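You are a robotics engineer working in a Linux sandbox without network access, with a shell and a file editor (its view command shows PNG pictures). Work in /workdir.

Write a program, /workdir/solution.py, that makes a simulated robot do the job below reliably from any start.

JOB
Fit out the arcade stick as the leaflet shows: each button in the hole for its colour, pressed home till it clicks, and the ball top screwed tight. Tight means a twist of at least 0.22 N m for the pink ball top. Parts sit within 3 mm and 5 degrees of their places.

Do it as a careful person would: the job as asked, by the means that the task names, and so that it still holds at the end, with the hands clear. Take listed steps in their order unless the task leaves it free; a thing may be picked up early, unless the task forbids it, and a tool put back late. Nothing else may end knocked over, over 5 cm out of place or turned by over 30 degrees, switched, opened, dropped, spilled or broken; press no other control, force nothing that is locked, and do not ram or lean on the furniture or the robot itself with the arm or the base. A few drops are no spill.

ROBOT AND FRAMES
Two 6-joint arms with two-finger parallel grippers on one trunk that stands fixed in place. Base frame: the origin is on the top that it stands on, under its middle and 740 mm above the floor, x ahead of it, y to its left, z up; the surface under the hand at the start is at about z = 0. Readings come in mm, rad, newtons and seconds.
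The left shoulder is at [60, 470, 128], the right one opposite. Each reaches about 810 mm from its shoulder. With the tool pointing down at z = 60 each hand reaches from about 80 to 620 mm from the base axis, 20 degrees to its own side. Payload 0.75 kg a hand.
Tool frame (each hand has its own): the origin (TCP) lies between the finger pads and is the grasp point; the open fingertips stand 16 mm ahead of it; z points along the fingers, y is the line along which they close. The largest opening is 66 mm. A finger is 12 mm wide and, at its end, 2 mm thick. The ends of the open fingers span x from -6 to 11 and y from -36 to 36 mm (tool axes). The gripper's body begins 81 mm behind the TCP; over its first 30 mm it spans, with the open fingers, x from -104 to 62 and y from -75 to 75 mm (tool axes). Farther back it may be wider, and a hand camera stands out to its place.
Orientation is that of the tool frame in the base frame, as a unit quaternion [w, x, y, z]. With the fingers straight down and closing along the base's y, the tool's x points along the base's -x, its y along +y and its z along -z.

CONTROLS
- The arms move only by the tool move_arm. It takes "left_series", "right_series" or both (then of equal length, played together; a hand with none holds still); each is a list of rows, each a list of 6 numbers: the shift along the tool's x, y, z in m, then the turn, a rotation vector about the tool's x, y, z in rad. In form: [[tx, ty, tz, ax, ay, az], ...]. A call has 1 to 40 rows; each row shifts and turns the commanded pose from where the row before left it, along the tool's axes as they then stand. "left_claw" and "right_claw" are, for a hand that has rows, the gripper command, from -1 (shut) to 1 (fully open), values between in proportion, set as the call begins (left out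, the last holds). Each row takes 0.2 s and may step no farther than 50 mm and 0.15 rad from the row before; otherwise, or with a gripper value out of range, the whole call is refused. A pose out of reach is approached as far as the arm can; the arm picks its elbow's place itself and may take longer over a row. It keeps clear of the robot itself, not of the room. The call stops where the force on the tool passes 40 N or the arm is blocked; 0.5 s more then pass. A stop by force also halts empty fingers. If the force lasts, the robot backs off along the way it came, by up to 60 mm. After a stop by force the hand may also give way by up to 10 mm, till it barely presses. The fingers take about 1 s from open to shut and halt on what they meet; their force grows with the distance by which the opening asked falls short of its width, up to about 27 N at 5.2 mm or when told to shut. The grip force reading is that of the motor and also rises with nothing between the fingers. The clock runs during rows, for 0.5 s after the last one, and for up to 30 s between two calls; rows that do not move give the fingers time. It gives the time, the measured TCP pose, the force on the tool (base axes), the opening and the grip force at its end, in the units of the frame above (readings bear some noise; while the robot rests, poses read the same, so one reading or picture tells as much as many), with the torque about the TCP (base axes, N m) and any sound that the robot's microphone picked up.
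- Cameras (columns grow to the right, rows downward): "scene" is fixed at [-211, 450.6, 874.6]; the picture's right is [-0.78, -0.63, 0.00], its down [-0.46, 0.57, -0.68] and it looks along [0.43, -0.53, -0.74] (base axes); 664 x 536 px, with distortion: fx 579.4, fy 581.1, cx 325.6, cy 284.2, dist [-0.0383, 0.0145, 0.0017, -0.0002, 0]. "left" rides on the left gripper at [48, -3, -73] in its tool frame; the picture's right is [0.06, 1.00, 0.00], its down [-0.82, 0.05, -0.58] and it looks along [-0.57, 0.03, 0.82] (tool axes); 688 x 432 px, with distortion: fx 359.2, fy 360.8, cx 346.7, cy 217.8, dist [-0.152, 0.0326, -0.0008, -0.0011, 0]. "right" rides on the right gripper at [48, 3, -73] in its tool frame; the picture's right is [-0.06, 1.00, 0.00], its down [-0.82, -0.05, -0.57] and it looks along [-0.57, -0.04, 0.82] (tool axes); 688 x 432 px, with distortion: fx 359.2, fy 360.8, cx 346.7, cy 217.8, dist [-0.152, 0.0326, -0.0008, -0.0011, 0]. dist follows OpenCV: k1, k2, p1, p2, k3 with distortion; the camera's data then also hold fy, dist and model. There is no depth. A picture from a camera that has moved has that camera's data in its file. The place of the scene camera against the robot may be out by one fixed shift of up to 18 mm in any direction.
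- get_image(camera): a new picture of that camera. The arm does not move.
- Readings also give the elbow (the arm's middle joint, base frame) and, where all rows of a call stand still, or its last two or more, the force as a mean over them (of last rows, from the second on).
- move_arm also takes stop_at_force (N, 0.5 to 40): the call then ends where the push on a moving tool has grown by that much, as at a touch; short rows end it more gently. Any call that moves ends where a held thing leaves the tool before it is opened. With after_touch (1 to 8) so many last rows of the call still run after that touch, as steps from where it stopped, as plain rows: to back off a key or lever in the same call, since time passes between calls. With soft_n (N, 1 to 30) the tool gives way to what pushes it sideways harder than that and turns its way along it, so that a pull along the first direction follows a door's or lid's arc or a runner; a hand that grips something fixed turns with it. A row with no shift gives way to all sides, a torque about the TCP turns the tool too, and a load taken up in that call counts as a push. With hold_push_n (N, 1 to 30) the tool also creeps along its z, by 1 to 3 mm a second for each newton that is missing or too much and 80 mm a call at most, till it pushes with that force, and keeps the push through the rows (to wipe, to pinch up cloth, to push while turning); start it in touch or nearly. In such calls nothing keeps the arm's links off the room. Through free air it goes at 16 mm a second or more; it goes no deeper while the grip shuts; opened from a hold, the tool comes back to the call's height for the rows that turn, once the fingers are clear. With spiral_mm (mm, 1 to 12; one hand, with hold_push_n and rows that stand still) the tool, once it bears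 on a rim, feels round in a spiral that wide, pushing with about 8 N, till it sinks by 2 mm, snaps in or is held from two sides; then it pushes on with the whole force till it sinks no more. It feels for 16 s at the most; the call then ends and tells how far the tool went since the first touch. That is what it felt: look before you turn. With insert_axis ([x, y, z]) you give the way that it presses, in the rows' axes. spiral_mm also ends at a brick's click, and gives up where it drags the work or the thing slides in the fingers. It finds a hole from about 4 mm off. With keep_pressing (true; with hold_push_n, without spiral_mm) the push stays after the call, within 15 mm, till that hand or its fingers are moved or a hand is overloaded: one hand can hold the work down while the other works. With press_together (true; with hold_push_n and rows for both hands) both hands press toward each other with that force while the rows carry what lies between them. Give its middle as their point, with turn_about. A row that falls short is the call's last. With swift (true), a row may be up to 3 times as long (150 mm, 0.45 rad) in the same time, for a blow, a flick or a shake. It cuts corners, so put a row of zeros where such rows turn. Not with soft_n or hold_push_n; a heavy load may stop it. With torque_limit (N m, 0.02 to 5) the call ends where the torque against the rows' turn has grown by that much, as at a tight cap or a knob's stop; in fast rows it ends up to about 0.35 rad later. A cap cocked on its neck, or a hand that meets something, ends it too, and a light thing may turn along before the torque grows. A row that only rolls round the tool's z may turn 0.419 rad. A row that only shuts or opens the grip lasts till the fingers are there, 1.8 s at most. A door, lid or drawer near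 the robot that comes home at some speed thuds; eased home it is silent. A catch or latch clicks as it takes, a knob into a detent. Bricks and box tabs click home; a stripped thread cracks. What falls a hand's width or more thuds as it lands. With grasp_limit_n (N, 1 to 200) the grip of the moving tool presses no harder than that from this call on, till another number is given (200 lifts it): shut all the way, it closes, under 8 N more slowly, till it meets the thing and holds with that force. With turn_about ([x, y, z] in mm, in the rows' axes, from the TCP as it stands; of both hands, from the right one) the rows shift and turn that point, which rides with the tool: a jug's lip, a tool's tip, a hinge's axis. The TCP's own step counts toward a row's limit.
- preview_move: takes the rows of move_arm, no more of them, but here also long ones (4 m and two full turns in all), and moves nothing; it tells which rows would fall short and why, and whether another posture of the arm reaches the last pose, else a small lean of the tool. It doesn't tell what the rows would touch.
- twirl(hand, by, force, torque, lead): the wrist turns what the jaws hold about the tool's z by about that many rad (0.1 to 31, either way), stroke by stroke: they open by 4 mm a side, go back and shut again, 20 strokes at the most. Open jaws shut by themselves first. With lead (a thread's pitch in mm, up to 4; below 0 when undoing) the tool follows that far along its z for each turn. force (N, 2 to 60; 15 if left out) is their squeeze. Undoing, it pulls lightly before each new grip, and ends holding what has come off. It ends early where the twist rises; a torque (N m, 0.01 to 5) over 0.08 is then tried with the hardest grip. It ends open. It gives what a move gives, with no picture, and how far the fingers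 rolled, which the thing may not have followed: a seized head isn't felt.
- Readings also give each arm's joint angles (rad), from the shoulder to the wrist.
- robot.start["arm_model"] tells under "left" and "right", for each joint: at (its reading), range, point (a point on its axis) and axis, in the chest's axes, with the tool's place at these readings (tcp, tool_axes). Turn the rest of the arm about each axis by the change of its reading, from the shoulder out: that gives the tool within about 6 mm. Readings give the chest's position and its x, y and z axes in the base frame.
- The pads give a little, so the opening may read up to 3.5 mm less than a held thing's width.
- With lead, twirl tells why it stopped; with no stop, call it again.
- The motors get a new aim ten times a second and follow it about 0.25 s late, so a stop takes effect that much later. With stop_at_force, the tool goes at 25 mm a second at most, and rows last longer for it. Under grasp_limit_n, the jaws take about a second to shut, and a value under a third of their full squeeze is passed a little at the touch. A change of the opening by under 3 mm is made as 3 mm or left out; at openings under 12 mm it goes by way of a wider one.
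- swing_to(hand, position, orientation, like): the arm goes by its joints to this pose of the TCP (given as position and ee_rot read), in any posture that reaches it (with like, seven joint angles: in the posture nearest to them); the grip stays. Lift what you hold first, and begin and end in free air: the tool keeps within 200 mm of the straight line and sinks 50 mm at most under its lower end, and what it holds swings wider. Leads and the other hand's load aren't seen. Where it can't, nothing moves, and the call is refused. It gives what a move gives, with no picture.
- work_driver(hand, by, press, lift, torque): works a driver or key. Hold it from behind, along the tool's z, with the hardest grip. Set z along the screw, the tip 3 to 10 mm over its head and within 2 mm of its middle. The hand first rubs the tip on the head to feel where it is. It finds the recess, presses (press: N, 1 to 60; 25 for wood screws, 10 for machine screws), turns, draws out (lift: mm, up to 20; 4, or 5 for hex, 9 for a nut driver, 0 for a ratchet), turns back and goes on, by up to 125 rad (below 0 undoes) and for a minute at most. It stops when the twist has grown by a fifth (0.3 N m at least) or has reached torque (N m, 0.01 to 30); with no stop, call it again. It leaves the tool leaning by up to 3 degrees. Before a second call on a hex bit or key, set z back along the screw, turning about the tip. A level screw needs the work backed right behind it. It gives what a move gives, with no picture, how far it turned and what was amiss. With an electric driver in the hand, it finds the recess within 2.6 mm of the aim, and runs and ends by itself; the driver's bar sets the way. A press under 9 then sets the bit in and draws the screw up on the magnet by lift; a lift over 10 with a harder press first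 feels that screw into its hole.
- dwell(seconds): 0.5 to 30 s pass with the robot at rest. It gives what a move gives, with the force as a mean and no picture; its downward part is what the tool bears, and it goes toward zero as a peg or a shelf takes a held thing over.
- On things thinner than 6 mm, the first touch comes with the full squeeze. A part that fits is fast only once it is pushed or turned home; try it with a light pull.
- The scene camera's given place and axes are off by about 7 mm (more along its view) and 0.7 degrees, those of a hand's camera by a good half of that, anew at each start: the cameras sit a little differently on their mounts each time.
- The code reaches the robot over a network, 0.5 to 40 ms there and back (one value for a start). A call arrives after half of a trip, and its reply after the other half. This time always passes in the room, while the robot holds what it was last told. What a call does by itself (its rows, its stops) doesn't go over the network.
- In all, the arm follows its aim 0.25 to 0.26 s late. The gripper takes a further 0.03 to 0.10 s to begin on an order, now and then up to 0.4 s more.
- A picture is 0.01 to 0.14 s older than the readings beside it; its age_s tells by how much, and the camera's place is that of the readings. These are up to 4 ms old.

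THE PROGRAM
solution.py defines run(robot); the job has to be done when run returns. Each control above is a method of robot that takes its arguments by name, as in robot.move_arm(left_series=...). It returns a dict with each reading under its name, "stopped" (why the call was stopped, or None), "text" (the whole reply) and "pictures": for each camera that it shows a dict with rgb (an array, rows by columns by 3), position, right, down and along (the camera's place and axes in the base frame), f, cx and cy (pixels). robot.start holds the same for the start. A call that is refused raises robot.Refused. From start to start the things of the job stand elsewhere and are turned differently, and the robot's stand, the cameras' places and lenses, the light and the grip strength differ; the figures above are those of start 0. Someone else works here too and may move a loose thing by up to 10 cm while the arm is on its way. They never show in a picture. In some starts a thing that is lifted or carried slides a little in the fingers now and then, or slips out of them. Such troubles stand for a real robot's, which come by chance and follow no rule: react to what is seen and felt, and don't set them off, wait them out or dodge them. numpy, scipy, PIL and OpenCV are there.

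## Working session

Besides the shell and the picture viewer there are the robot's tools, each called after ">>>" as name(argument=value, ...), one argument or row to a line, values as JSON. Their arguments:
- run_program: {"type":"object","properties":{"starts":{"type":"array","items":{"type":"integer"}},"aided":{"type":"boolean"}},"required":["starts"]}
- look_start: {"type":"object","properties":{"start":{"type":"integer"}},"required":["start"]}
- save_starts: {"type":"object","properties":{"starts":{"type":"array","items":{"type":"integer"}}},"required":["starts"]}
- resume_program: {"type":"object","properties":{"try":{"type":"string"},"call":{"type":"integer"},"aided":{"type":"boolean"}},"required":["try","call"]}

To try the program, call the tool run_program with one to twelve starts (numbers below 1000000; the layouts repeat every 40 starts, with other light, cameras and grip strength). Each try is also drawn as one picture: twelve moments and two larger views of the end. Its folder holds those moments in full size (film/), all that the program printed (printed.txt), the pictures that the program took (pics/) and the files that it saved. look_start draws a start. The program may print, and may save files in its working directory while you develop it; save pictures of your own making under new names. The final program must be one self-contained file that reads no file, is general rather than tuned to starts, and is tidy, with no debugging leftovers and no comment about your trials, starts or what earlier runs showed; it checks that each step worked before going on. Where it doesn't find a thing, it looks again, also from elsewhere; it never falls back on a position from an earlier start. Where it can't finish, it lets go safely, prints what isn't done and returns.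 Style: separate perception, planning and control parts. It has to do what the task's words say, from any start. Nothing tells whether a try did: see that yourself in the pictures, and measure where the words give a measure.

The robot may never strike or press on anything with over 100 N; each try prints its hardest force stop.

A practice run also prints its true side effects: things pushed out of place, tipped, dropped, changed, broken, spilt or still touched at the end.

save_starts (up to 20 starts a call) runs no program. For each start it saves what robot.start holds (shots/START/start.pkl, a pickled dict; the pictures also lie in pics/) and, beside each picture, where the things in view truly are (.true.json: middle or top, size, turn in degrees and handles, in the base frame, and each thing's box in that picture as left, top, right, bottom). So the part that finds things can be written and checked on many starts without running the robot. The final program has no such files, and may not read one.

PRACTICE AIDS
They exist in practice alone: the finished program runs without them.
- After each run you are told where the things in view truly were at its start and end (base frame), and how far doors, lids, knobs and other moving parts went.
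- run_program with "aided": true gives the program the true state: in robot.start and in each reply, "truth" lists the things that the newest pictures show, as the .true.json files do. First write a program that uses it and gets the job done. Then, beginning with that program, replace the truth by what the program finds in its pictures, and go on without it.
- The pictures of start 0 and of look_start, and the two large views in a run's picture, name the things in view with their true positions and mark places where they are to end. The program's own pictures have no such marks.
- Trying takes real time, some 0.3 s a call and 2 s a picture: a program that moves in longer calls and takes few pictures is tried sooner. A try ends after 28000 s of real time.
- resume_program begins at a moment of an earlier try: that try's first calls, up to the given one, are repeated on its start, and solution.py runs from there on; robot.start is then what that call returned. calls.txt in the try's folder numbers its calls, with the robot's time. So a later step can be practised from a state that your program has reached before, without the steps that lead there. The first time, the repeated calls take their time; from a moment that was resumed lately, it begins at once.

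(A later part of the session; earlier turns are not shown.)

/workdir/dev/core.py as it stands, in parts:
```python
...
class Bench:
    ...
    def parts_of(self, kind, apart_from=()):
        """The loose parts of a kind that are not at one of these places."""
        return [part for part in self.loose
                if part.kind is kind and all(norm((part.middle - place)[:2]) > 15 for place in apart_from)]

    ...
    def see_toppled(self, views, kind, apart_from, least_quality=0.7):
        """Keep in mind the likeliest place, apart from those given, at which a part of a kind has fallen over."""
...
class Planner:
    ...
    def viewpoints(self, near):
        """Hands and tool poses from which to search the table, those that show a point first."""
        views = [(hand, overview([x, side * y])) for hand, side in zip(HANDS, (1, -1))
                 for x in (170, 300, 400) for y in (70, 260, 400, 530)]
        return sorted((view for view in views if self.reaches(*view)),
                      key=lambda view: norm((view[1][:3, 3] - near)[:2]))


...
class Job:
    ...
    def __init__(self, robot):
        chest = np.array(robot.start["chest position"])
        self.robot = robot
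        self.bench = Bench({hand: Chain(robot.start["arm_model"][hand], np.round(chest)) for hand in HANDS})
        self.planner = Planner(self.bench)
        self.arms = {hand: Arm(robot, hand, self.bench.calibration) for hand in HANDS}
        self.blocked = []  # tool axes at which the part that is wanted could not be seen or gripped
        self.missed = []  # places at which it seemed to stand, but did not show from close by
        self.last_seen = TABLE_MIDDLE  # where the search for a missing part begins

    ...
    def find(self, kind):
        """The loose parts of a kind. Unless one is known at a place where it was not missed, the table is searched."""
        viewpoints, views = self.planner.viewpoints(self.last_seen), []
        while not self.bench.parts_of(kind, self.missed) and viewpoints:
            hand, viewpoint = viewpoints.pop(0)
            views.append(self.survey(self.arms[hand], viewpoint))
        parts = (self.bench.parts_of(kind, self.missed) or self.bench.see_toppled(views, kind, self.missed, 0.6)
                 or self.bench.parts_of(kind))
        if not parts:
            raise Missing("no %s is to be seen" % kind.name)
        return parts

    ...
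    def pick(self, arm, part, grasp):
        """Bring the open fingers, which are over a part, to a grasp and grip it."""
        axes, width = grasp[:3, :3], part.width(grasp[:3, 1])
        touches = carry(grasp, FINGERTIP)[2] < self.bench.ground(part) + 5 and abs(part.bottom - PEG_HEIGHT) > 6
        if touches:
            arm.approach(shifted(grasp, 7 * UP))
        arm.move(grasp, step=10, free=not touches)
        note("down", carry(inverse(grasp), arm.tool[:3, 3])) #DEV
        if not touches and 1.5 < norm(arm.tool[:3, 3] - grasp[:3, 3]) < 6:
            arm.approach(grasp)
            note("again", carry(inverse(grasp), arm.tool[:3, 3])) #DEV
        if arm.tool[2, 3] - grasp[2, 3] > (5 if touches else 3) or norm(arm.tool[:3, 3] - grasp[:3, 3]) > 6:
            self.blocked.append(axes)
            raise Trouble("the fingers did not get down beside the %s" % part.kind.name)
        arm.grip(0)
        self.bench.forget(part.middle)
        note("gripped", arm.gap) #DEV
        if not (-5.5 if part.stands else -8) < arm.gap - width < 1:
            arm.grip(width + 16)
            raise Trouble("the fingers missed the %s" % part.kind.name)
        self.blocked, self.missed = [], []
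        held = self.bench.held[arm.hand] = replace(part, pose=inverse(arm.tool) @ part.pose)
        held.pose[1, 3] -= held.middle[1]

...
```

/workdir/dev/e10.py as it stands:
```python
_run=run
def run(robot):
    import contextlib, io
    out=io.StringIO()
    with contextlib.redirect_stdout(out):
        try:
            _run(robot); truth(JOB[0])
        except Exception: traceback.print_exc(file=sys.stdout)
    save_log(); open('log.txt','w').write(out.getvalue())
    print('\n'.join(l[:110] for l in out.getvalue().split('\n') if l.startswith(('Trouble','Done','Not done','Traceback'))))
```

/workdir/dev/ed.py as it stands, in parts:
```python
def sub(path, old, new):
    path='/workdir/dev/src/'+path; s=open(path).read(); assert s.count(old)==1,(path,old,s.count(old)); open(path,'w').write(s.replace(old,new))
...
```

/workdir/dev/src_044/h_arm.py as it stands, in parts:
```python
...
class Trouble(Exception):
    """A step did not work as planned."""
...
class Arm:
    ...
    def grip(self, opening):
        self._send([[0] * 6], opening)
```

View /workdir/dev/a.png

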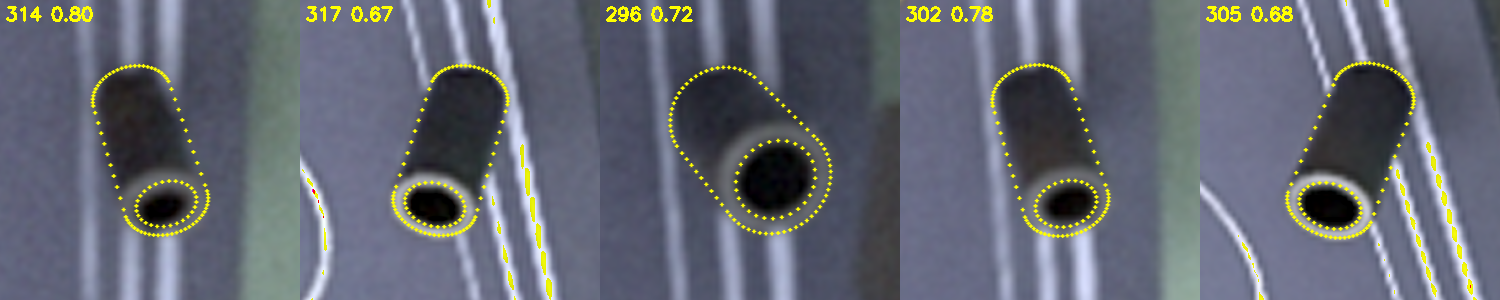

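```bash
cd /workdir/dev && python3 - <<'EOF'
from ed import *
sub(I,'''        viewpoints, views = self.planner.viewpoints(self.last_seen), []
''','''        viewpoints, views, self.missed = self.planner.viewpoints(self.last_seen), [], self.missed[-3:]
''')
sub(I,'''                 or self.bench.parts_of(kind))
''','''                 or self.bench.parts_of(kind) or self.bench.see_toppled(views, kind, []))
''')
sub(I,'''            arm.grip(width + 16)
            raise Trouble("the fingers missed''','''            arm.grip(width + 16)
            if not part.stands:
                self.missed.append(part.middle)
            raise Trouble("the fingers missed''')
sub(I,'# places at which it seemed to stand, but did not show from close by','# places at which it seemed to be, but was not found from close by')
EOF
cd /workdir && python3 dev/build.py final && python3 dev/lint.py && python3 dev/build.py dev/e10.py && cp -r dev/src dev/src_046 && cat dev/src/h_arm.py
```

```text
2345 lines; long: []
unused ['run']
unknown set()
# =====================================================================================
# Control
# =====================================================================================

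COMPLIANCE = np.array([1.0, 1.0, 1.0, 4.0, 4.0, 4.0])  # of the joints, against one another


class Trouble(Exception):
    """A step did not work as planned."""


class Stopped(Trouble):
    """An arm met something."""


class CaseMoved(Trouble):
    """The case was found somewhere else."""


class Missing(Trouble):
    """A part is nowhere to be found."""


class Friction:
    """A Kalman filter for the lead that each joint's command needs: a bias, plus or minus a dead band.

    The robot does not tell its commanded pose, so the error in the tally that is kept of it is learned too.
    """

    TALLY, BIAS, SAG, BAND = slice(0, 6), slice(6, 12), slice(12, 14), slice(14, 20)
    SPREAD = np.r_[np.zeros(6), 0.002, 0.006, 0.005, 0.002, 0.004, 0.002, 0.004, 0.004, [0.3] * 6]

    def __init__(self, chain):
        self.chain = chain
        self.x = np.r_[np.zeros(14), 0.8, 0.95, 0.9, 0.6, 0.6, 0.7]
        self.covariance = np.diag(self.SPREAD ** 2)

    def _model(self, q, direction):
        """The usual bias of each joint, and how the lead follows from x."""
        reach = norm((self.chain.wrist(self.chain.forward(q)) - self.chain.shoulder)[:2])
        H = np.zeros((6, len(self.x)))
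        H[:, self.BIAS] = np.eye(6)
        H[1:3, self.SAG] = np.eye(2) * (reach - 450) / 200
        H[:, self.BAND] = np.diag(direction * np.array([3.5, 0.046 * reach, 7.2, 3.0, 6.0, 4.5]) / 1000)
        return np.array([0, -0.026 * reach - 2, -2.7, 0, 0, 0]) / 1000, H

    @staticmethod
    def _at(place):
        """Takes a shift and a turn about the base's origin to a shift and a turn about a place."""
        return np.block([[np.eye(3), np.cross(np.eye(3), place).T], [np.zeros((3, 3)), np.eye(3)]])

    def lead(self, q, direction):
        usual, H = self._model(q, direction)
        return usual + H @ self.x

    def doubt_tally(self, place, shift, turn):
        back = np.linalg.inv(self._at(place))
        self.covariance[self.TALLY, :] = self.covariance[:, self.TALLY] = 0
        self.covariance[self.TALLY, self.TALLY] = back @ np.diag([shift] * 3 + [turn] * 3) ** 2 @ back.T

    def learn(self, q, direction, lead, travel):
        """Take in the lead with which the joints that have a direction came to rest in free air.

        Returns the correction to the commanded pose, as a pose in the base frame.
        """
        self.covariance[self.BIAS, self.BIAS] += np.eye(6) * (0.0004 + 0.0015 * min(travel, 1.0)) ** 2
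        surprise, H, used = lead - self.lead(q, direction), self._model(q, direction)[1], direction != 0
        H[:, self.TALLY] = -np.linalg.solve(self.chain.jacobian(q), self._at(self.chain.forward(q)[:3, 3]))
        H, surprise, noise = H[used], surprise[used], 0.0028 ** 2 * np.eye(used.sum())
        oddness = surprise @ np.linalg.solve(H @ self.covariance @ H.T + noise, surprise) / 40
        if oddness > 1.5: note("SURPRISE", surprise, oddness) #DEV
        noise *= max(1.0, oddness)
        gain = self.covariance @ H.T @ np.linalg.inv(H @ self.covariance @ H.T + noise)
        self.x += gain @ surprise
        self.covariance -= gain @ H @ self.covariance
        self.x[self.BAND] = np.clip(self.x[self.BAND], 0.2, 2.0)
        correction, self.x[self.TALLY] = small_pose(self.x[self.TALLY]), 0
        return correction


class Arm:
    """Moves one arm to true poses, making up for the dead band that friction gives each joint."""

    def __init__(self, robot, hand, calibration):
        self.robot, self.hand, self.calibration = robot, hand, calibration
        self.chain = calibration.chains[hand]
        self.friction = Friction(self.chain)
        self.reply, self.clicks = robot.start, 0
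        self.q, self.mount_errors = self._joints(), []
        self._given_mount(Picture(robot.start["pictures"][hand]))
        self.lose_track()

    # ---- readings

    @property
    def _read_pose(self):
        w, x, y, z = self.reply[self.hand + "_ee_rot"]
        return pose(Rotation.from_quat([x, y, z, w]).as_matrix(), self.reply[self.hand + "_position"])

    def _joints(self):
        return self.chain.solve(self._read_pose, np.array(self.reply[self.hand + "_joint angles"])[self.chain.used])

    def _given_mount(self, picture):
        """Where the pictures' data put the camera on the tool. With it they tell the tool's pose with less noise."""
        self.mount_errors.append(six(inverse(self._read_pose @ MOUNT[self.hand]) @ picture.read_pose))
        return MOUNT[self.hand] @ small_pose(np.median(self.mount_errors[-15:], axis=0))

    def _arrive(self, q):
        self.calibration.moved(self.hand, 250 * norm(q - self.q))
        self.q = q

    def take(self, reply):
        self.reply = reply
        self.clicks += len(re.findall(r"snap|click", " ".join(re.findall(r"heard:.*", reply["text"]))))
        self._arrive(self._joints())
        return reply

    def lose_track(self):
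        """After a call in which the robot moved the command by itself."""
        self.command = self.chain.forward(self.q)
        self.friction.doubt_tally(self.command[:3, 3], 6.0, 0.015)

    @property
    def tool(self):
        return self.calibration.tool(self.hand, self.q)

    @property
    def gap(self):
        return self.reply[self.hand + "_finger_gap"]

    @property
    def force(self):
        return np.array(self.reply[self.hand + "_contact_force"])

    @property
    def twist(self):
        """The torque with which the hand turns something clockwise from above."""
        return self.reply[self.hand + "_ft_torque"][2]

    def view(self):
        reply = self.robot.get_image(camera=self.hand)
        picture = Picture(reply["pictures"][self.hand], self.calibration.tint[self.hand])
        self._arrive(self.chain.solve(picture.read_pose @ inverse(self._given_mount(picture)), self.q))
        return View(self.hand, self.q, self.gap, picture)

    # ---- motion

    def _path(self, start, target, step):
        """Motor angles along a straight line to the target pose, easing off towards its end."""
        here = self.calibration.tool(self.hand, start)
        end = self.calibration.motors_for(self.hand, target, self.chain.posture(target))
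        turn = max(norm(rotvec(here[:3, :3].T @ target[:3, :3])), np.abs(end - start).max() / 1.5)
        length = max(norm(target[:3, 3] - here[:3, 3]), turn * 320, 0.1)
        left = [0.0]
        while left[-1] < length:
            left.append(left[-1] + min(step, 1.5 + 0.8 * left[-1]))
        path = []
        for share in 1 - np.array(left[-2::-1]) / left[-1]:
            q = start + share * (end - start)
            place = here[:3, 3] + share * (target[:3, 3] - here[:3, 3])
            axes = self.calibration.tool(self.hand, q)[:3, :3]
            path.append(self.calibration.motors_for(self.hand, pose(axes, place), q))
        return path

    def _commands(self, path):
        """Joint commands that drag the joints along the path, the way each joint goes last, and from where."""
        commands, direction, last, turned_at = [], np.zeros(6), self.q.copy(), self.q.copy()
        resting = self.chain.solve(self.command, self.q) - self.q
        resting = np.clip(resting, self.friction.lead(self.q, -0.7), self.friction.lead(self.q, 0.7))
        for q in path:
            moving = (np.abs(q - last) > 0.0015) | ((q - last) * direction > 0)
            turned_at = np.where(moving & (np.sign(q - last) != direction), last, turned_at)
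            direction = np.where(moving, np.sign(q - last), direction)
            last = np.where(moving, q, last)
            commands.append(last + np.where(direction == 0, resting, self.friction.lead(q, direction)))
        return commands, direction, turned_at

    def _rows(self, goal):
        """Rows that take the command to a goal. They are rounded as the robot rounds them."""
        rows = []
        while True:
            step = six(inverse(self.command) @ goal)
            parts = max(1, np.ceil(norm(step[:3]) / 48), np.ceil(norm(step[3:]) / 0.145))
            row = np.round(step / parts / [1000, 1000, 1000, 1, 1, 1], 4)
            self.command = self.command @ small_pose(row * [1000, 1000, 1000, 1, 1, 1])
            rows.append(row.tolist())
            if parts == 1:
                return rows

    def _send(self, rows, opening):
        claw = {}
        if opening is not None:
            claw[self.hand + "_claw"] = float(np.clip(2 * opening / FULL_OPENING - 1, -1, 1))
        for first in range(0, len(rows), 40):
            reply = self.take(self.robot.move_arm(**{self.hand + "_series": rows[first:first + 40]}, **claw))
            if reply["stopped"]:
                self.lose_track()
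                raise Stopped("the %s arm was stopped: %s" % (self.hand, reply["stopped"]))
            if "out of reach" in reply["text"]:
                self.lose_track()
                raise Trouble("the %s arm cannot get there" % self.hand)

    def _play(self, commands, opening=None):
        allowed = np.clip(commands, *(self.chain.limits + [0.1, -0.1]).T)
        self._send([row for q in allowed for row in self._rows(self.chain.forward(q))], opening)

    def move(self, *targets, step=35.0, opening=None, free=True):
        """Straight moves from pose to pose, through free air or else into a touch."""
        path = [self.q]
        for target in targets:
            path += self._path(path[-1], target, step)
        commands, direction, turned_at = self._commands(path[1:])
        self._play(commands, opening)
        if norm(self.tool[:3, 3] - targets[-1][:3, 3]) > 30:
            self.lose_track()
            raise Trouble("the %s arm did not arrive" % self.hand)
        if free:
            self._learn(direction * ((self.q - turned_at) * direction > 0.002), commands[-1], norm(self.q - path[0]))

    def _learn(self, direction, command, travel):
        self.command = self.friction.learn(self.q, direction, command - self.q, travel) @ self.command

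    def approach(self, target):
        """Back off and come down slowly, each joint always from the same side: so the error repeats and is learned."""
        goal = self.calibration.motors_for(self.hand, target, self.q)
        descent = goal - self.calibration.motors_for(self.hand, shifted(target, 8 * UP), goal)
        sideways = self.chain.jacobian(goal)[:3]
        usual = np.array([1, 1, 1, -np.sign(sideways[:, 0] @ sideways[:, 3]), 1, 1])
        way = np.where(np.abs(descent) > 0.002, np.sign(descent), usual)
        run_up, lead = way * np.maximum(np.abs(descent), 0.012), self.friction.lead(goal, way)
        self._play([goal - run_up + self.friction.lead(goal, -way)] * 2
                   + list(np.linspace(goal - run_up, goal, 6)[1:] + lead))
        self._learn(way, goal + lead, 0.2)

    def twist_down(self, centre, drops, twists, search):
        """Sink by these steps while twisting about an upright line, so that friction cannot jam a fit.

        Each step comes with a radius in which the waist and the wrist feel about.
        """
        start, path = self.tool, [self.q]
        for drop, twist in zip(np.cumsum([*drops, 0, 0]), twists):
            T = pose(rot(twist * UP), centre - drop * UP) @ shifted(start, -centre)
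            path.append(self.calibration.motors_for(self.hand, T, path[-1]))
        path, levers = np.array(path[1:]), np.linalg.norm(self.chain.jacobian(self.q)[:3], axis=0)
        for joint, pace in ((0, 0.9), (4, 1.25)):
            path[:-2, joint] += search * np.sin(pace * np.arange(len(drops))) / levers[joint]
        self._play(self._commands(path)[0])

    def relax(self, target):
        """Aim at a pose close by from the middle of each dead band, so that no joint creeps away from it."""
        goal = self.calibration.motors_for(self.hand, target, self.q)
        self._play([goal + self.friction.lead(goal, np.zeros(6))])

    @property
    def roll(self):
        return self.q[5] * self.chain.sense

    def roll_to(self, roll, pace=0.41, **limits):
        """Turn the wrist alone, clockwise from above as roll grows. Returns why it was stopped, or None."""
        count = int(abs(roll - self.roll) / pace) + 1
        step = round((roll - self.roll) / count, 4)
        self.command = self.command @ pose(rot(count * step * UP))
        reply = self.take(self.robot.move_arm(**{self.hand + "_series": [[0, 0, 0, 0, 0, step]] * count}, **limits))
        if reply["stopped"]:
            self.lose_track()
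        return reply["stopped"]

    def shove(self, target, beyond):
        """Aim lower than a pose at which the tool bears on something, so that it presses there."""
        goal = self.calibration.motors_for(self.hand, target, self.q)
        down = (self.calibration.motors_for(self.hand, shifted(target, -UP), goal) - goal)
        lever = -self.chain.jacobian(goal)[2]
        give = lever * COMPLIANCE / (lever ** 2 @ COMPLIANCE)
        end = goal + beyond * give + self.friction.lead(goal, np.sign(down) * (np.abs(down) > 3e-4))
        self._play(np.linspace(self.chain.solve(self.command, self.q), end, 5)[1:])

    def grip(self, opening):
        self._send([[0] * 6], opening)
```

>>> run_program(
  starts=[225,226,222,228,229,230,231,232,233,234,235,236],
)

```text
start 225: the program ran to its end; ended at 871 s after 446 calls; force stops 0; side effects: none; picture: runs/046_start225/film.png
truly, at the start (base frame, mm): arcade stick case middle [290.0, -80.0, 44.0], turned -175.0 degrees; shaft sleeve middle [344.0, 160.0, 17.0], turned -80.0 degrees; dust washer middle [331.0, 234.0, 17.0], turned -80.0 degrees; red arcade button middle [300.0, -355.0, 18.0], turned -90.0 degrees; yellow arcade button middle [225.0, -280.0, 18.0], turned -90.0 degrees; green arcade button middle [375.0, -355.0, 18.0], turned -90.0 degrees; blue arcade button middle [225.0, -430.0, 18.0], turned -90.0 degrees; yellow arcade button middle [300.0, -430.0, 18.0], turned -90.0 degrees; blue arcade button middle [375.0, -280.0, 18.0], turned -90.0 degrees; red arcade button middle [225.0, -355.0, 18.0], turned -90.0 degrees; green arcade button middle [300.0, -280.0, 18.0], turned -90.0 degrees; small white button middle [233.0, 216.0, 18.0], turned -80.0 degrees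; small orange button middle [246.0, 142.0, 18.0], turned -80.0 degrees; small white button middle [219.0, 290.0, 18.0], turned -80.0 degrees; pink ball top middle [318.0, 308.0, 20.0], turned -80.0 degrees; white button tray middle [315.0, -360.0, 6.0], turned -90.0 degrees
truly, at the end (base frame, mm): arcade stick case middle [290.0, -84.0, 44.0], turned -177.0 degrees; shaft sleeve middle [374.0, -71.0, 66.0], turned -101.0 degrees; dust washer middle [375.0, -70.0, 55.0], turned -98.0 degrees; red arcade button middle [226.0, -56.0, 48.0], turned -50.0 degrees; yellow arcade button middle [265.0, -94.0, 48.0], turned -77.0 degrees; green arcade button middle [228.0, -96.0, 48.0], turned -46.0 degrees; blue arcade button middle [263.0, -54.0, 48.0], turned -39.0 degrees; yellow arcade button middle [299.0, -39.0, 48.0], turned -40.0 degrees; blue arcade button middle [191.0, -91.0, 48.0], turned -53.0 degrees; red arcade button middle [301.0, -79.0, 48.0], turned -66.0 degrees; green arcade button middle [189.0, -51.0, 48.0], turned -54.0 degrees; small white button middle [268.0, -151.0, 48.0], turned -113.0 degrees; small orange button middle [231.0, -153.0, 48.0], turned -91.0 degrees; small white button middle [195.0, -155.0, 48.0], turned -106.0 degrees; pink ball top middle [374.0, -71.0, 95.0], turned -155.0 degrees; white button tray middle [315.0, -360.0, 6.0], turned -90.0 degrees
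Trouble: the fingers did not get down beside the small orange button
Done: all buttons have clicked home and the ball top is tight.

start 226: the program ran to its end; ended at 906 s after 462 calls; force stops 0; side effects: none; picture: runs/046_start226/film.png
truly, at the start (base frame, mm): arcade stick case middle [294.0, -87.0, 44.0], turned -172.0 degrees; shaft sleeve middle [322.0, 161.0, 17.0], turned -78.0 degrees; dust washer middle [307.0, 235.0, 17.0], turned -78.0 degrees; red arcade button middle [300.0, -355.0, 18.0], turned -90.0 degrees; yellow arcade button middle [225.0, -280.0, 18.0], turned -90.0 degrees; green arcade button middle [375.0, -355.0, 18.0], turned -90.0 degrees; blue arcade button middle [225.0, -430.0, 18.0], turned -90.0 degrees; yellow arcade button middle [300.0, -430.0, 18.0], turned -90.0 degrees; blue arcade button middle [375.0, -280.0, 18.0], turned -90.0 degrees; red arcade button middle [225.0, -355.0, 18.0], turned -90.0 degrees; green arcade button middle [300.0, -280.0, 18.0], turned -90.0 degrees; small white button middle [209.0, 215.0, 18.0], turned -78.0 degrees; small orange button middle [224.0, 141.0, 18.0], turned -78.0 degrees; purple t-shirt middle [592.0, 438.0, 44.0], its own corners (two of the hem, then the upper outer ends) [[498.0, 430.0, 3.0], [602.0, 456.0, 2.0], [511.0, 309.0, 12.0], [523.0, 497.0, 1.0]], the middle of its top edge [702.0, 406.0, 5.0], 12% lying open; teal lever tray middle [268.0, 227.0, 11.0], turned -78.0 degrees; white button tray middle [315.0, -360.0, 6.0], turned -90.0 degrees
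truly, at the end (base frame, mm): arcade stick case middle [294.0, -88.0, 44.0], turned -173.0 degrees; shaft sleeve middle [377.0, -70.0, 66.0], turned -106.0 degrees; dust washer middle [377.0, -69.0, 55.0], turned -106.0 degrees; red arcade button middle [229.0, -65.0, 48.0], turned -49.0 degrees; yellow arcade button middle [270.0, -100.0, 48.0], turned -78.0 degrees; green arcade button middle [234.0, -105.0, 48.0], turned -44.0 degrees; blue arcade button middle [265.0, -61.0, 48.0], turned -37.0 degrees; yellow arcade button middle [301.0, -43.0, 48.0], turned -42.0 degrees; blue arcade button middle [196.0, -103.0, 48.0], turned -54.0 degrees; red arcade button middle [306.0, -83.0, 48.0], turned -67.0 degrees; green arcade button middle [191.0, -63.0, 48.0], turned -53.0 degrees; small white button middle [278.0, -157.0, 48.0], turned -111.0 degrees; small orange button middle [241.0, -162.0, 48.0], turned -92.0 degrees; small white button middle [204.0, -166.0, 48.0], turned -105.0 degrees; pink ball top middle [377.0, -70.0, 95.0], turned -159.0 degrees; white button tray middle [315.0, -360.0, 6.0], turned -90.0 degrees
Done: all buttons have clicked home and the ball top is tight.

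start 222: the program ran to its end; ended at 753 s after 395 calls; force stops 0; side effects: none; picture: runs/046_start222/film.png
truly, at the start (base frame, mm): arcade stick case middle [231.0, -72.0, 44.0], turned 167.0 degrees; shaft sleeve middle [322.0, 155.0, 17.0], turned -89.0 degrees; dust washer middle [321.0, 230.0, 17.0], turned -89.0 degrees; red arcade button middle [278.0, -341.0, 18.0], turned -164.0 degrees; yellow arcade button middle [225.0, -280.0, 18.0], turned -90.0 degrees; green arcade button middle [375.0, -355.0, 18.0], turned -90.0 degrees; blue arcade button middle [225.0, -430.0, 18.0], turned -90.0 degrees; yellow arcade button middle [300.0, -430.0, 18.0], turned -90.0 degrees; blue arcade button middle [375.0, -280.0, 18.0], turned -90.0 degrees; red arcade button middle [225.0, -355.0, 18.0], turned -90.0 degrees; green arcade button middle [300.0, -280.0, 18.0], turned -90.0 degrees; small white button middle [221.0, 229.0, 18.0], turned -89.0 degrees; small orange button middle [222.0, 154.0, 18.0], turned -89.0 degrees; small white button middle [219.0, 304.0, 18.0], turned -89.0 degrees; pink ball top middle [319.0, 305.0, 20.0], turned -89.0 degrees; white button tray middle [315.0, -360.0, 6.0], turned -90.0 degrees
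truly, at the end (base frame, mm): arcade stick case middle [231.0, -72.0, 44.0], turned 167.0 degrees; shaft sleeve middle [316.0, -83.0, 66.0], turned -113.0 degrees; dust washer middle [316.0, -83.0, 55.0], turned -112.0 degrees; red arcade button middle [178.0, -28.0, 48.0], turned -117.0 degrees; yellow arcade button middle [205.0, -75.0, 48.0], turned -70.0 degrees; green arcade button middle [169.0, -67.0, 48.0], turned -35.0 degrees; blue arcade button middle [134.0, -52.0, 48.0], turned -25.0 degrees; yellow arcade button middle [253.0, -32.0, 48.0], turned -35.0 degrees; blue arcade button middle [214.0, -36.0, 48.0], turned -52.0 degrees; red arcade button middle [244.0, -71.0, 48.0], turned -59.0 degrees; green arcade button middle [143.0, -13.0, 48.0], turned -45.0 degrees; small white button middle [192.0, -131.0, 48.0], turned -111.0 degrees; small orange button middle [156.0, -122.0, 48.0], turned -110.0 degrees; small white button middle [120.0, -114.0, 48.0], turned -127.0 degrees; pink ball top middle [316.0, -83.0, 95.0], turned -166.0 degrees; white button tray middle [315.0, -360.0, 6.0], turned -90.0 degrees
Done: all buttons have clicked home and the ball top is tight.

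start 228: the program ran to its end; ended at 813 s after 427 calls; force stops 0; side effects: none; picture: runs/046_start228/film.png
truly, at the start (base frame, mm): arcade stick case middle [274.0, -49.0, 44.0], turned -171.0 degrees; shaft sleeve middle [312.0, 158.0, 17.0], turned -97.0 degrees; dust washer middle [321.0, 233.0, 17.0], turned -97.0 degrees; red arcade button middle [295.0, -385.0, 18.0], turned -89.0 degrees; yellow arcade button middle [218.0, -311.0, 18.0], turned -89.0 degrees; green arcade button middle [370.0, -383.0, 18.0], turned -89.0 degrees; blue arcade button middle [221.0, -461.0, 18.0], turned -89.0 degrees; yellow arcade button middle [296.0, -460.0, 18.0], turned -89.0 degrees; blue arcade button middle [368.0, -308.0, 18.0], turned -89.0 degrees; red arcade button middle [220.0, -386.0, 18.0], turned -89.0 degrees; green arcade button middle [293.0, -310.0, 18.0], turned -89.0 degrees; small white button middle [221.0, 245.0, 18.0], turned -97.0 degrees; small orange button middle [212.0, 170.0, 18.0], turned -97.0 degrees; small white button middle [230.0, 319.0, 18.0], turned -97.0 degrees; pink ball top middle [329.0, 307.0, 20.0], turned -97.0 degrees; purple t-shirt middle [592.0, 438.0, 44.0], its own corners (two of the hem, then the upper outer ends) [[498.0, 430.0, 3.0], [602.0, 456.0, 2.0], [511.0, 309.0, 12.0], [523.0, 497.0, 1.0]], the middle of its top edge [702.0, 406.0, 5.0], 12% lying open
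truly, at the end (base frame, mm): arcade stick case middle [274.0, -51.0, 44.0], turned -172.0 degrees; shaft sleeve middle [357.0, -31.0, 66.0], turned -116.0 degrees; dust washer middle [357.0, -32.0, 55.0], turned -117.0 degrees; red arcade button middle [209.0, -29.0, 48.0], turned -37.0 degrees; yellow arcade button middle [280.0, -6.0, 48.0], turned -69.0 degrees; green arcade button middle [214.0, -69.0, 48.0], turned -33.0 degrees; blue arcade button middle [177.0, -67.0, 48.0], turned -19.0 degrees; yellow arcade button middle [251.0, -63.0, 48.0], turned -27.0 degrees; blue arcade button middle [245.0, -24.0, 48.0], turned -47.0 degrees; red arcade button middle [286.0, -45.0, 48.0], turned -56.0 degrees; green arcade button middle [171.0, -27.0, 48.0], turned -49.0 degrees; small white button middle [186.0, -130.0, 48.0], turned -119.0 degrees; small orange button middle [222.0, -125.0, 48.0], turned -95.0 degrees; small white button middle [259.0, -120.0, 48.0], turned -129.0 degrees; pink ball top middle [357.0, -31.0, 95.0], turned -162.0 degrees; white button tray middle [310.0, -389.0, 6.0], turned -89.0 degrees
Done: all buttons have clicked home and the ball top is tight.

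start 229: the program ran to its end; ended at 783 s after 422 calls; force stops 0; side effects: none; picture: runs/046_start229/film.png
truly, at the start (base frame, mm): arcade stick case middle [257.0, -50.0, 44.0], turned -180.0 degrees; shaft sleeve middle [340.0, 167.0, 17.0], turned -85.0 degrees; dust washer middle [333.0, 242.0, 17.0], turned -85.0 degrees; red arcade button middle [275.0, -362.0, 18.0], turned 88.0 degrees; yellow arcade button middle [217.0, -294.0, 18.0], turned -90.0 degrees; green arcade button middle [367.0, -369.0, 18.0], turned -90.0 degrees; blue arcade button middle [217.0, -444.0, 18.0], turned -90.0 degrees; yellow arcade button middle [292.0, -444.0, 18.0], turned -90.0 degrees; blue arcade button middle [367.0, -294.0, 18.0], turned -90.0 degrees; red arcade button middle [217.0, -369.0, 18.0], turned -90.0 degrees; green arcade button middle [292.0, -294.0, 18.0], turned -90.0 degrees; small white button middle [233.0, 232.0, 18.0], turned -85.0 degrees; small orange button middle [240.0, 157.0, 18.0], turned -85.0 degrees; small white button middle [226.0, 307.0, 18.0], turned -85.0 degrees; pink ball top middle [325.0, 316.0, 20.0], turned -85.0 degrees; white button tray middle [307.0, -374.0, 6.0], turned -90.0 degrees
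truly, at the end (base frame, mm): arcade stick case middle [257.0, -52.0, 44.0], turned 179.0 degrees; shaft sleeve middle [342.0, -45.0, 66.0], turned -112.0 degrees; dust washer middle [342.0, -45.0, 55.0], turned -107.0 degrees; red arcade button middle [195.0, -21.0, 48.0], turned 131.0 degrees; yellow arcade button middle [269.0, -8.0, 48.0], turned -74.0 degrees; green arcade button middle [195.0, -61.0, 48.0], turned -35.0 degrees; blue arcade button middle [232.0, -21.0, 48.0], turned -34.0 degrees; yellow arcade button middle [232.0, -61.0, 48.0], turned -33.0 degrees; blue arcade button middle [158.0, -53.0, 48.0], turned -48.0 degrees; red arcade button middle [269.0, -48.0, 48.0], turned -59.0 degrees; green arcade button middle [158.0, -13.0, 48.0], turned -47.0 degrees; small white button middle [157.0, -117.0, 48.0], turned -101.0 degrees; small orange button middle [194.0, -118.0, 48.0], turned -84.0 degrees; small white button middle [231.0, -118.0, 48.0], turned -103.0 degrees; pink ball top middle [342.0, -45.0, 95.0], turned -157.0 degrees; white button tray middle [307.0, -374.0, 6.0], turned -90.0 degrees
Done: all buttons have clicked home and the ball top is tight.

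start 230: the program ran to its end; ended at 802 s after 420 calls; force stops 0; side effects: none; picture: runs/046_start230/film.png
truly, at the start (base frame, mm): arcade stick case middle [232.0, -75.0, 44.0], turned -169.0 degrees; shaft sleeve middle [345.0, 155.0, 17.0], turned -81.0 degrees; dust washer middle [333.0, 229.0, 17.0], turned -81.0 degrees; red arcade button middle [357.0, -407.0, 18.0], turned -15.0 degrees; yellow arcade button middle [225.0, -280.0, 18.0], turned -90.0 degrees; green arcade button middle [375.0, -355.0, 18.0], turned -90.0 degrees; blue arcade button middle [225.0, -430.0, 18.0], turned -90.0 degrees; yellow arcade button middle [300.0, -430.0, 18.0], turned -90.0 degrees; blue arcade button middle [375.0, -280.0, 18.0], turned -90.0 degrees; red arcade button middle [225.0, -355.0, 18.0], turned -90.0 degrees; green arcade button middle [300.0, -280.0, 18.0], turned -90.0 degrees; small white button middle [234.0, 213.0, 18.0], turned -81.0 degrees; small orange button middle [246.0, 139.0, 18.0], turned -81.0 degrees; small white button middle [223.0, 288.0, 18.0], turned -81.0 degrees; pink ball top middle [321.0, 303.0, 20.0], turned -81.0 degrees; white button tray middle [315.0, -360.0, 6.0], turned -90.0 degrees
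truly, at the end (base frame, mm): arcade stick case middle [232.0, -76.0, 44.0], turned -169.0 degrees; shaft sleeve middle [314.0, -52.0, 66.0], turned -90.0 degrees; dust washer middle [314.0, -52.0, 55.0], turned -103.0 degrees; red arcade button middle [243.0, -70.0, 48.0], turned 24.0 degrees; yellow arcade button middle [236.0, -30.0, 48.0], turned -72.0 degrees; green arcade button middle [173.0, -97.0, 48.0], turned -37.0 degrees; blue arcade button middle [202.0, -50.0, 48.0], turned -31.0 degrees; yellow arcade button middle [209.0, -90.0, 48.0], turned -33.0 degrees; blue arcade button middle [135.0, -97.0, 48.0], turned -45.0 degrees; red arcade button middle [165.0, -57.0, 48.0], turned -48.0 degrees; green arcade button middle [128.0, -58.0, 48.0], turned -44.0 degrees; small white button middle [220.0, -146.0, 48.0], turned -91.0 degrees; small orange button middle [184.0, -153.0, 48.0], turned -83.0 degrees; small white button middle [148.0, -160.0, 48.0], turned -90.0 degrees; pink ball top middle [314.0, -52.0, 95.0], turned -157.0 degrees; white button tray middle [315.0, -360.0, 6.0], turned -90.0 degrees
Done: all buttons have clicked home and the ball top is tight.

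start 231: the program ran to its end; ended at 819 s after 440 calls; force stops 0; side effects: none; picture: runs/046_start231/film.png
truly, at the start (base frame, mm): arcade stick case middle [314.0, -56.0, 44.0], turned -92.0 degrees; shaft sleeve middle [327.0, 190.0, 17.0], turned -80.0 degrees; dust washer middle [314.0, 263.0, 17.0], turned -80.0 degrees; red arcade button middle [292.0, -372.0, 18.0], turned -90.0 degrees; yellow arcade button middle [217.0, -297.0, 18.0], turned -90.0 degrees; green arcade button middle [367.0, -373.0, 18.0], turned -90.0 degrees; blue arcade button middle [216.0, -447.0, 18.0], turned -90.0 degrees; yellow arcade button middle [291.0, -447.0, 18.0], turned -90.0 degrees; blue arcade button middle [367.0, -298.0, 18.0], turned -90.0 degrees; red arcade button middle [217.0, -372.0, 18.0], turned -90.0 degrees; green arcade button middle [292.0, -297.0, 18.0], turned -90.0 degrees; small white button middle [215.0, 246.0, 18.0], turned -80.0 degrees; small orange button middle [229.0, 172.0, 18.0], turned -80.0 degrees; small white button middle [202.0, 319.0, 18.0], turned -80.0 degrees; white button tray middle [307.0, -377.0, 6.0], turned -90.0 degrees; purple t-shirt middle [592.0, 438.0, 44.0], its own corners (two of the hem, then the upper outer ends) [[498.0, 430.0, 3.0], [602.0, 456.0, 2.0], [511.0, 309.0, 12.0], [523.0, 497.0, 1.0]], the middle of its top edge [702.0, 406.0, 5.0], 12% lying open
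truly, at the end (base frame, mm): arcade stick case middle [314.0, -56.0, 44.0], turned -92.0 degrees; shaft sleeve middle [308.0, 29.0, 66.0], turned -97.0 degrees; dust washer middle [309.0, 29.0, 55.0], turned -101.0 degrees; red arcade button middle [310.0, -43.0, 48.0], turned -42.0 degrees; yellow arcade button middle [270.0, -42.0, 48.0], turned -74.0 degrees; green arcade button middle [273.0, -154.0, 48.0], turned -50.0 degrees; blue arcade button middle [313.0, -155.0, 48.0], turned -51.0 degrees; yellow arcade button middle [322.0, -81.0, 48.0], turned -45.0 degrees; blue arcade button middle [282.0, -80.0, 48.0], turned -64.0 degrees; red arcade button middle [281.0, -117.0, 48.0], turned -30.0 degrees; green arcade button middle [321.0, -118.0, 48.0], turned -72.0 degrees; small white button middle [379.0, -82.0, 48.0], turned -109.0 degrees; small orange button middle [378.0, -119.0, 48.0], turned -106.0 degrees; small white button middle [377.0, -156.0, 48.0], turned -125.0 degrees; pink ball top middle [308.0, 30.0, 95.0], turned 174.0 degrees; white button tray middle [307.0, -377.0, 6.0], turned -90.0 degrees
Trouble: the fingers missed the red button
Done: all buttons have clicked home and the ball top is tight.

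start 232: the program ran to its end; ended at 837 s after 435 calls; force stops 0; side effects: none; picture: runs/046_start232/film.png
truly, at the start (base frame, mm): arcade stick case middle [243.0, -161.0, 44.0], turned -96.0 degrees; shaft sleeve middle [355.0, 65.0, 17.0], turned -90.0 degrees; dust washer middle [355.0, 140.0, 17.0], turned -90.0 degrees; red arcade button middle [284.0, -463.0, 18.0], turned 98.0 degrees; yellow arcade button middle [215.0, -384.0, 18.0], turned -88.0 degrees; green arcade button middle [367.0, -453.0, 18.0], turned -88.0 degrees; blue arcade button middle [220.0, -534.0, 18.0], turned -88.0 degrees; yellow arcade button middle [295.0, -531.0, 18.0], turned -88.0 degrees; blue arcade button middle [365.0, -379.0, 18.0], turned -88.0 degrees; red arcade button middle [217.0, -459.0, 18.0], turned -88.0 degrees; green arcade button middle [290.0, -381.0, 18.0], turned -88.0 degrees; small white button middle [255.0, 140.0, 18.0], turned -90.0 degrees; small orange button middle [255.0, 65.0, 18.0], turned -90.0 degrees; small white button middle [255.0, 215.0, 18.0], turned -90.0 degrees; pink ball top middle [355.0, 215.0, 20.0], turned -90.0 degrees; white button tray middle [307.0, -461.0, 6.0], turned -88.0 degrees
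truly, at the end (base frame, mm): arcade stick case middle [239.0, -163.0, 44.0], turned -94.0 degrees; shaft sleeve middle [236.0, -77.0, 66.0], turned -117.0 degrees; dust washer middle [237.0, -78.0, 55.0], turned -111.0 degrees; red arcade button middle [203.0, -223.0, 48.0], turned 158.0 degrees; yellow arcade button middle [195.0, -148.0, 48.0], turned -50.0 degrees; green arcade button middle [194.0, -259.0, 48.0], turned -36.0 degrees; blue arcade button middle [234.0, -262.0, 48.0], turned -15.0 degrees; yellow arcade button middle [246.0, -188.0, 48.0], turned -18.0 degrees; blue arcade button middle [206.0, -186.0, 48.0], turned -39.0 degrees; red arcade button middle [235.0, -151.0, 48.0], turned -38.0 degrees; green arcade button middle [243.0, -225.0, 48.0], turned -53.0 degrees; small white button middle [298.0, -266.0, 48.0], turned -142.0 degrees; small orange button middle [300.0, -229.0, 48.0], turned -113.0 degrees; small white button middle [303.0, -192.0, 48.0], turned -136.0 degrees; pink ball top middle [236.0, -77.0, 95.0], turned -172.0 degrees; white button tray middle [307.0, -461.0, 6.0], turned -88.0 degrees
Done: all buttons have clicked home and the ball top is tight.

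start 233: the program ran to its end; ended at 788 s after 431 calls; force stops 0; side effects: none; picture: runs/046_start233/film.png
truly, at the start (base frame, mm): arcade stick case middle [315.0, -70.0, 44.0], turned -89.0 degrees; shaft sleeve middle [338.0, 164.0, 17.0], turned -88.0 degrees; dust washer middle [336.0, 239.0, 17.0], turned -88.0 degrees; red arcade button middle [294.0, -366.0, 18.0], turned -89.0 degrees; yellow arcade button middle [217.0, -293.0, 18.0], turned -89.0 degrees; green arcade button middle [369.0, -364.0, 18.0], turned -89.0 degrees; blue arcade button middle [221.0, -443.0, 18.0], turned -89.0 degrees; yellow arcade button middle [296.0, -441.0, 18.0], turned -89.0 degrees; blue arcade button middle [367.0, -289.0, 18.0], turned -89.0 degrees; red arcade button middle [219.0, -368.0, 18.0], turned -89.0 degrees; green arcade button middle [292.0, -291.0, 18.0], turned -89.0 degrees; small white button middle [236.0, 235.0, 18.0], turned -88.0 degrees; small orange button middle [238.0, 160.0, 18.0], turned -88.0 degrees; small white button middle [233.0, 310.0, 18.0], turned -88.0 degrees; pink ball top middle [333.0, 314.0, 20.0], turned -88.0 degrees; purple t-shirt middle [592.0, 438.0, 44.0], its own corners (two of the hem, then the upper outer ends) [[498.0, 430.0, 3.0], [602.0, 456.0, 2.0], [511.0, 309.0, 12.0], [523.0, 497.0, 1.0]], the middle of its top edge [702.0, 406.0, 5.0], 12% lying open
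truly, at the end (base frame, mm): arcade stick case middle [315.0, -70.0, 44.0], turned -89.0 degrees; shaft sleeve middle [305.0, 15.0, 66.0], turned -104.0 degrees; dust washer middle [306.0, 16.0, 55.0], turned -111.0 degrees; red arcade button middle [286.0, -132.0, 48.0], turned -55.0 degrees; yellow arcade button middle [271.0, -59.0, 48.0], turned -76.0 degrees; green arcade button middle [326.0, -131.0, 48.0], turned -54.0 degrees; blue arcade button middle [285.0, -95.0, 48.0], turned -41.0 degrees; yellow arcade button middle [325.0, -94.0, 48.0], turned -43.0 degrees; blue arcade button middle [319.0, -169.0, 48.0], turned -74.0 degrees; red arcade button middle [311.0, -58.0, 48.0], turned -63.0 degrees; green arcade button middle [279.0, -170.0, 48.0], turned -70.0 degrees; small white button middle [382.0, -93.0, 48.0], turned -117.0 degrees; small orange button middle [383.0, -130.0, 48.0], turned -123.0 degrees; small white button middle [383.0, -167.0, 48.0], turned -139.0 degrees; pink ball top middle [305.0, 15.0, 95.0], turned -158.0 degrees; white button tray middle [309.0, -370.0, 6.0], turned -89.0 degrees
Done: all buttons have clicked home and the ball top is tight.

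start 234: the program ran to its end; ended at 862 s after 443 calls; force stops 0; side effects: none; picture: runs/046_start234/film.png
truly, at the start (base frame, mm): arcade stick case middle [302.0, -59.0, 44.0], turned 85.0 degrees; shaft sleeve middle [303.0, 177.0, 17.0], turned -98.0 degrees; dust washer middle [314.0, 251.0, 17.0], turned -98.0 degrees; red arcade button middle [317.0, -341.0, 18.0], turned 87.0 degrees; yellow arcade button middle [225.0, -278.0, 18.0], turned -90.0 degrees; green arcade button middle [375.0, -353.0, 18.0], turned -90.0 degrees; blue arcade button middle [224.0, -428.0, 18.0], turned -90.0 degrees; yellow arcade button middle [299.0, -428.0, 18.0], turned -90.0 degrees; blue arcade button middle [375.0, -278.0, 18.0], turned -90.0 degrees; red arcade button middle [225.0, -353.0, 18.0], turned -90.0 degrees; green arcade button middle [300.0, -278.0, 18.0], turned -90.0 degrees; small white button middle [215.0, 265.0, 18.0], turned -98.0 degrees; small orange button middle [204.0, 191.0, 18.0], turned -98.0 degrees; small white button middle [226.0, 339.0, 18.0], turned -98.0 degrees; pink ball top middle [325.0, 325.0, 20.0], turned -98.0 degrees; purple t-shirt middle [592.0, 438.0, 44.0], its own corners (two of the hem, then the upper outer ends) [[498.0, 430.0, 3.0], [602.0, 456.0, 2.0], [511.0, 309.0, 12.0], [523.0, 497.0, 1.0]], the middle of its top edge [702.0, 406.0, 5.0], 12% lying open
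truly, at the end (base frame, mm): arcade stick case middle [301.0, -60.0, 44.0], turned 84.0 degrees; shaft sleeve middle [301.0, -146.0, 66.0], turned -151.0 degrees; dust washer middle [301.0, -145.0, 55.0], turned -148.0 degrees; red arcade button middle [304.0, -72.0, 48.0], turned 115.0 degrees; yellow arcade button middle [344.0, -76.0, 48.0], turned -86.0 degrees; green arcade button middle [349.0, 35.0, 48.0], turned -50.0 degrees; blue arcade button middle [335.0, -38.0, 48.0], turned -53.0 degrees; yellow arcade button middle [295.0, -34.0, 48.0], turned -40.0 degrees; blue arcade button middle [309.0, 39.0, 48.0], turned -60.0 degrees; red arcade button middle [338.0, -1.0, 48.0], turned -65.0 degrees; green arcade button middle [299.0, 3.0, 48.0], turned -60.0 degrees; small white button middle [238.0, -29.0, 48.0], turned -117.0 degrees; small orange button middle [242.0, 8.0, 48.0], turned -108.0 degrees; small white button middle [245.0, 45.0, 48.0], turned -123.0 degrees; pink ball top middle [301.0, -145.0, 95.0], turned 147.0 degrees; white button tray middle [315.0, -358.0, 6.0], turned -90.0 degrees
Trouble: the fingers missed the blue button
Done: all buttons have clicked home and the ball top is tight.

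start 235: the program ran to its end; ended at 752 s after 396 calls; force stops 0; side effects: none; picture: runs/046_start235/film.png
truly, at the start (base frame, mm): arcade stick case middle [271.0, -55.0, 44.0], turned -21.0 degrees; shaft sleeve middle [312.0, 182.0, 17.0], turned -88.0 degrees; dust washer middle [310.0, 257.0, 17.0], turned -88.0 degrees; red arcade button middle [300.0, -355.0, 18.0], turned -90.0 degrees; yellow arcade button middle [225.0, -280.0, 18.0], turned -90.0 degrees; green arcade button middle [375.0, -355.0, 18.0], turned -90.0 degrees; blue arcade button middle [225.0, -430.0, 18.0], turned -90.0 degrees; yellow arcade button middle [300.0, -430.0, 18.0], turned -90.0 degrees; blue arcade button middle [375.0, -280.0, 18.0], turned -90.0 degrees; red arcade button middle [225.0, -355.0, 18.0], turned -90.0 degrees; green arcade button middle [300.0, -280.0, 18.0], turned -90.0 degrees; small white button middle [210.0, 254.0, 18.0], turned -88.0 degrees; small orange button middle [212.0, 179.0, 18.0], turned -88.0 degrees; small white button middle [207.0, 329.0, 18.0], turned -88.0 degrees; white button tray middle [315.0, -360.0, 6.0], turned -90.0 degrees; purple t-shirt middle [592.0, 438.0, 44.0], its own corners (two of the hem, then the upper outer ends) [[498.0, 430.0, 3.0], [602.0, 456.0, 2.0], [511.0, 309.0, 12.0], [523.0, 497.0, 1.0]], the middle of its top edge [702.0, 406.0, 5.0], 12% lying open
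truly, at the end (base frame, mm): arcade stick case middle [271.0, -55.0, 44.0], turned -21.0 degrees; shaft sleeve middle [189.0, -32.0, 66.0], turned -129.0 degrees; dust washer middle [189.0, -32.0, 55.0], turned -124.0 degrees; red arcade button middle [318.0, -105.0, 48.0], turned -62.0 degrees; yellow arcade button middle [298.0, -55.0, 48.0], turned -79.0 degrees; green arcade button middle [332.0, -68.0, 48.0], turned -54.0 degrees; blue arcade button middle [284.0, -92.0, 48.0], turned -43.0 degrees; yellow arcade button middle [245.0, -92.0, 48.0], turned -39.0 degrees; blue arcade button middle [365.0, -88.0, 48.0], turned -74.0 degrees; red arcade button middle [259.0, -54.0, 48.0], turned -59.0 degrees; green arcade button middle [351.0, -125.0, 48.0], turned -119.0 degrees; small white button middle [318.0, -2.0, 48.0], turned -100.0 degrees; small orange button middle [352.0, -15.0, 48.0], turned -86.0 degrees; small white button middle [387.0, -28.0, 48.0], turned -102.0 degrees; pink ball top middle [189.0, -32.0, 95.0], turned 179.0 degrees; white button tray middle [315.0, -360.0, 6.0], turned -90.0 degrees
Trouble: the fingers missed the green button
Done: all buttons have clicked home and the ball top is tight.

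start 236: the program ran to its end; ended at 783 s after 408 calls; force stops 0; side effects: none; picture: runs/046_start236/film.png
truly, at the start (base frame, mm): arcade stick case middle [288.0, -124.0, 44.0], turned -16.0 degrees; shaft sleeve middle [334.0, 121.0, 17.0], turned -83.0 degrees; dust washer middle [326.0, 195.0, 17.0], turned -83.0 degrees; red arcade button middle [310.0, -387.0, 18.0], turned -32.0 degrees; yellow arcade button middle [225.0, -330.0, 18.0], turned -90.0 degrees; green arcade button middle [375.0, -405.0, 18.0], turned -90.0 degrees; blue arcade button middle [225.0, -480.0, 18.0], turned -90.0 degrees; yellow arcade button middle [300.0, -480.0, 18.0], turned -90.0 degrees; blue arcade button middle [375.0, -330.0, 18.0], turned -90.0 degrees; red arcade button middle [225.0, -405.0, 18.0], turned -90.0 degrees; green arcade button middle [300.0, -330.0, 18.0], turned -90.0 degrees; small white button middle [226.0, 184.0, 18.0], turned -83.0 degrees; small orange button middle [235.0, 109.0, 18.0], turned -83.0 degrees; small white button middle [217.0, 258.0, 18.0], turned -83.0 degrees; purple t-shirt middle [592.0, 388.0, 44.0], its own corners (two of the hem, then the upper outer ends) [[498.0, 380.0, 3.0], [602.0, 406.0, 2.0], [511.0, 259.0, 12.0], [523.0, 447.0, 1.0]], the middle of its top edge [702.0, 356.0, 5.0], 12% lying open; white button tray middle [315.0, -410.0, 6.0], turned -90.0 degrees
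truly, at the end (base frame, mm): arcade stick case middle [286.0, -126.0, 44.0], turned -15.0 degrees; shaft sleeve middle [202.0, -113.0, 66.0], turned -113.0 degrees; dust washer middle [203.0, -113.0, 55.0], turned -109.0 degrees; red arcade button middle [274.0, -127.0, 48.0], turned -19.0 degrees; yellow arcade button middle [264.0, -166.0, 48.0], turned -71.0 degrees; green arcade button middle [349.0, -133.0, 48.0], turned -50.0 degrees; blue arcade button middle [383.0, -150.0, 48.0], turned -40.0 degrees; yellow arcade button middle [313.0, -124.0, 48.0], turned -32.0 degrees; blue arcade button middle [303.0, -163.0, 48.0], turned -63.0 degrees; red arcade button middle [338.0, -172.0, 48.0], turned -64.0 degrees; green arcade button middle [373.0, -188.0, 48.0], turned -80.0 degrees; small white button middle [327.0, -69.0, 48.0], turned -88.0 degrees; small orange button middle [363.0, -78.0, 48.0], turned -116.0 degrees; small white button middle [399.0, -88.0, 48.0], turned -113.0 degrees; pink ball top middle [202.0, -113.0, 95.0], turned -178.0 degrees; white button tray middle [315.0, -410.0, 6.0], turned -90.0 degrees
Done: all buttons have clicked home and the ball top is tight.
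```

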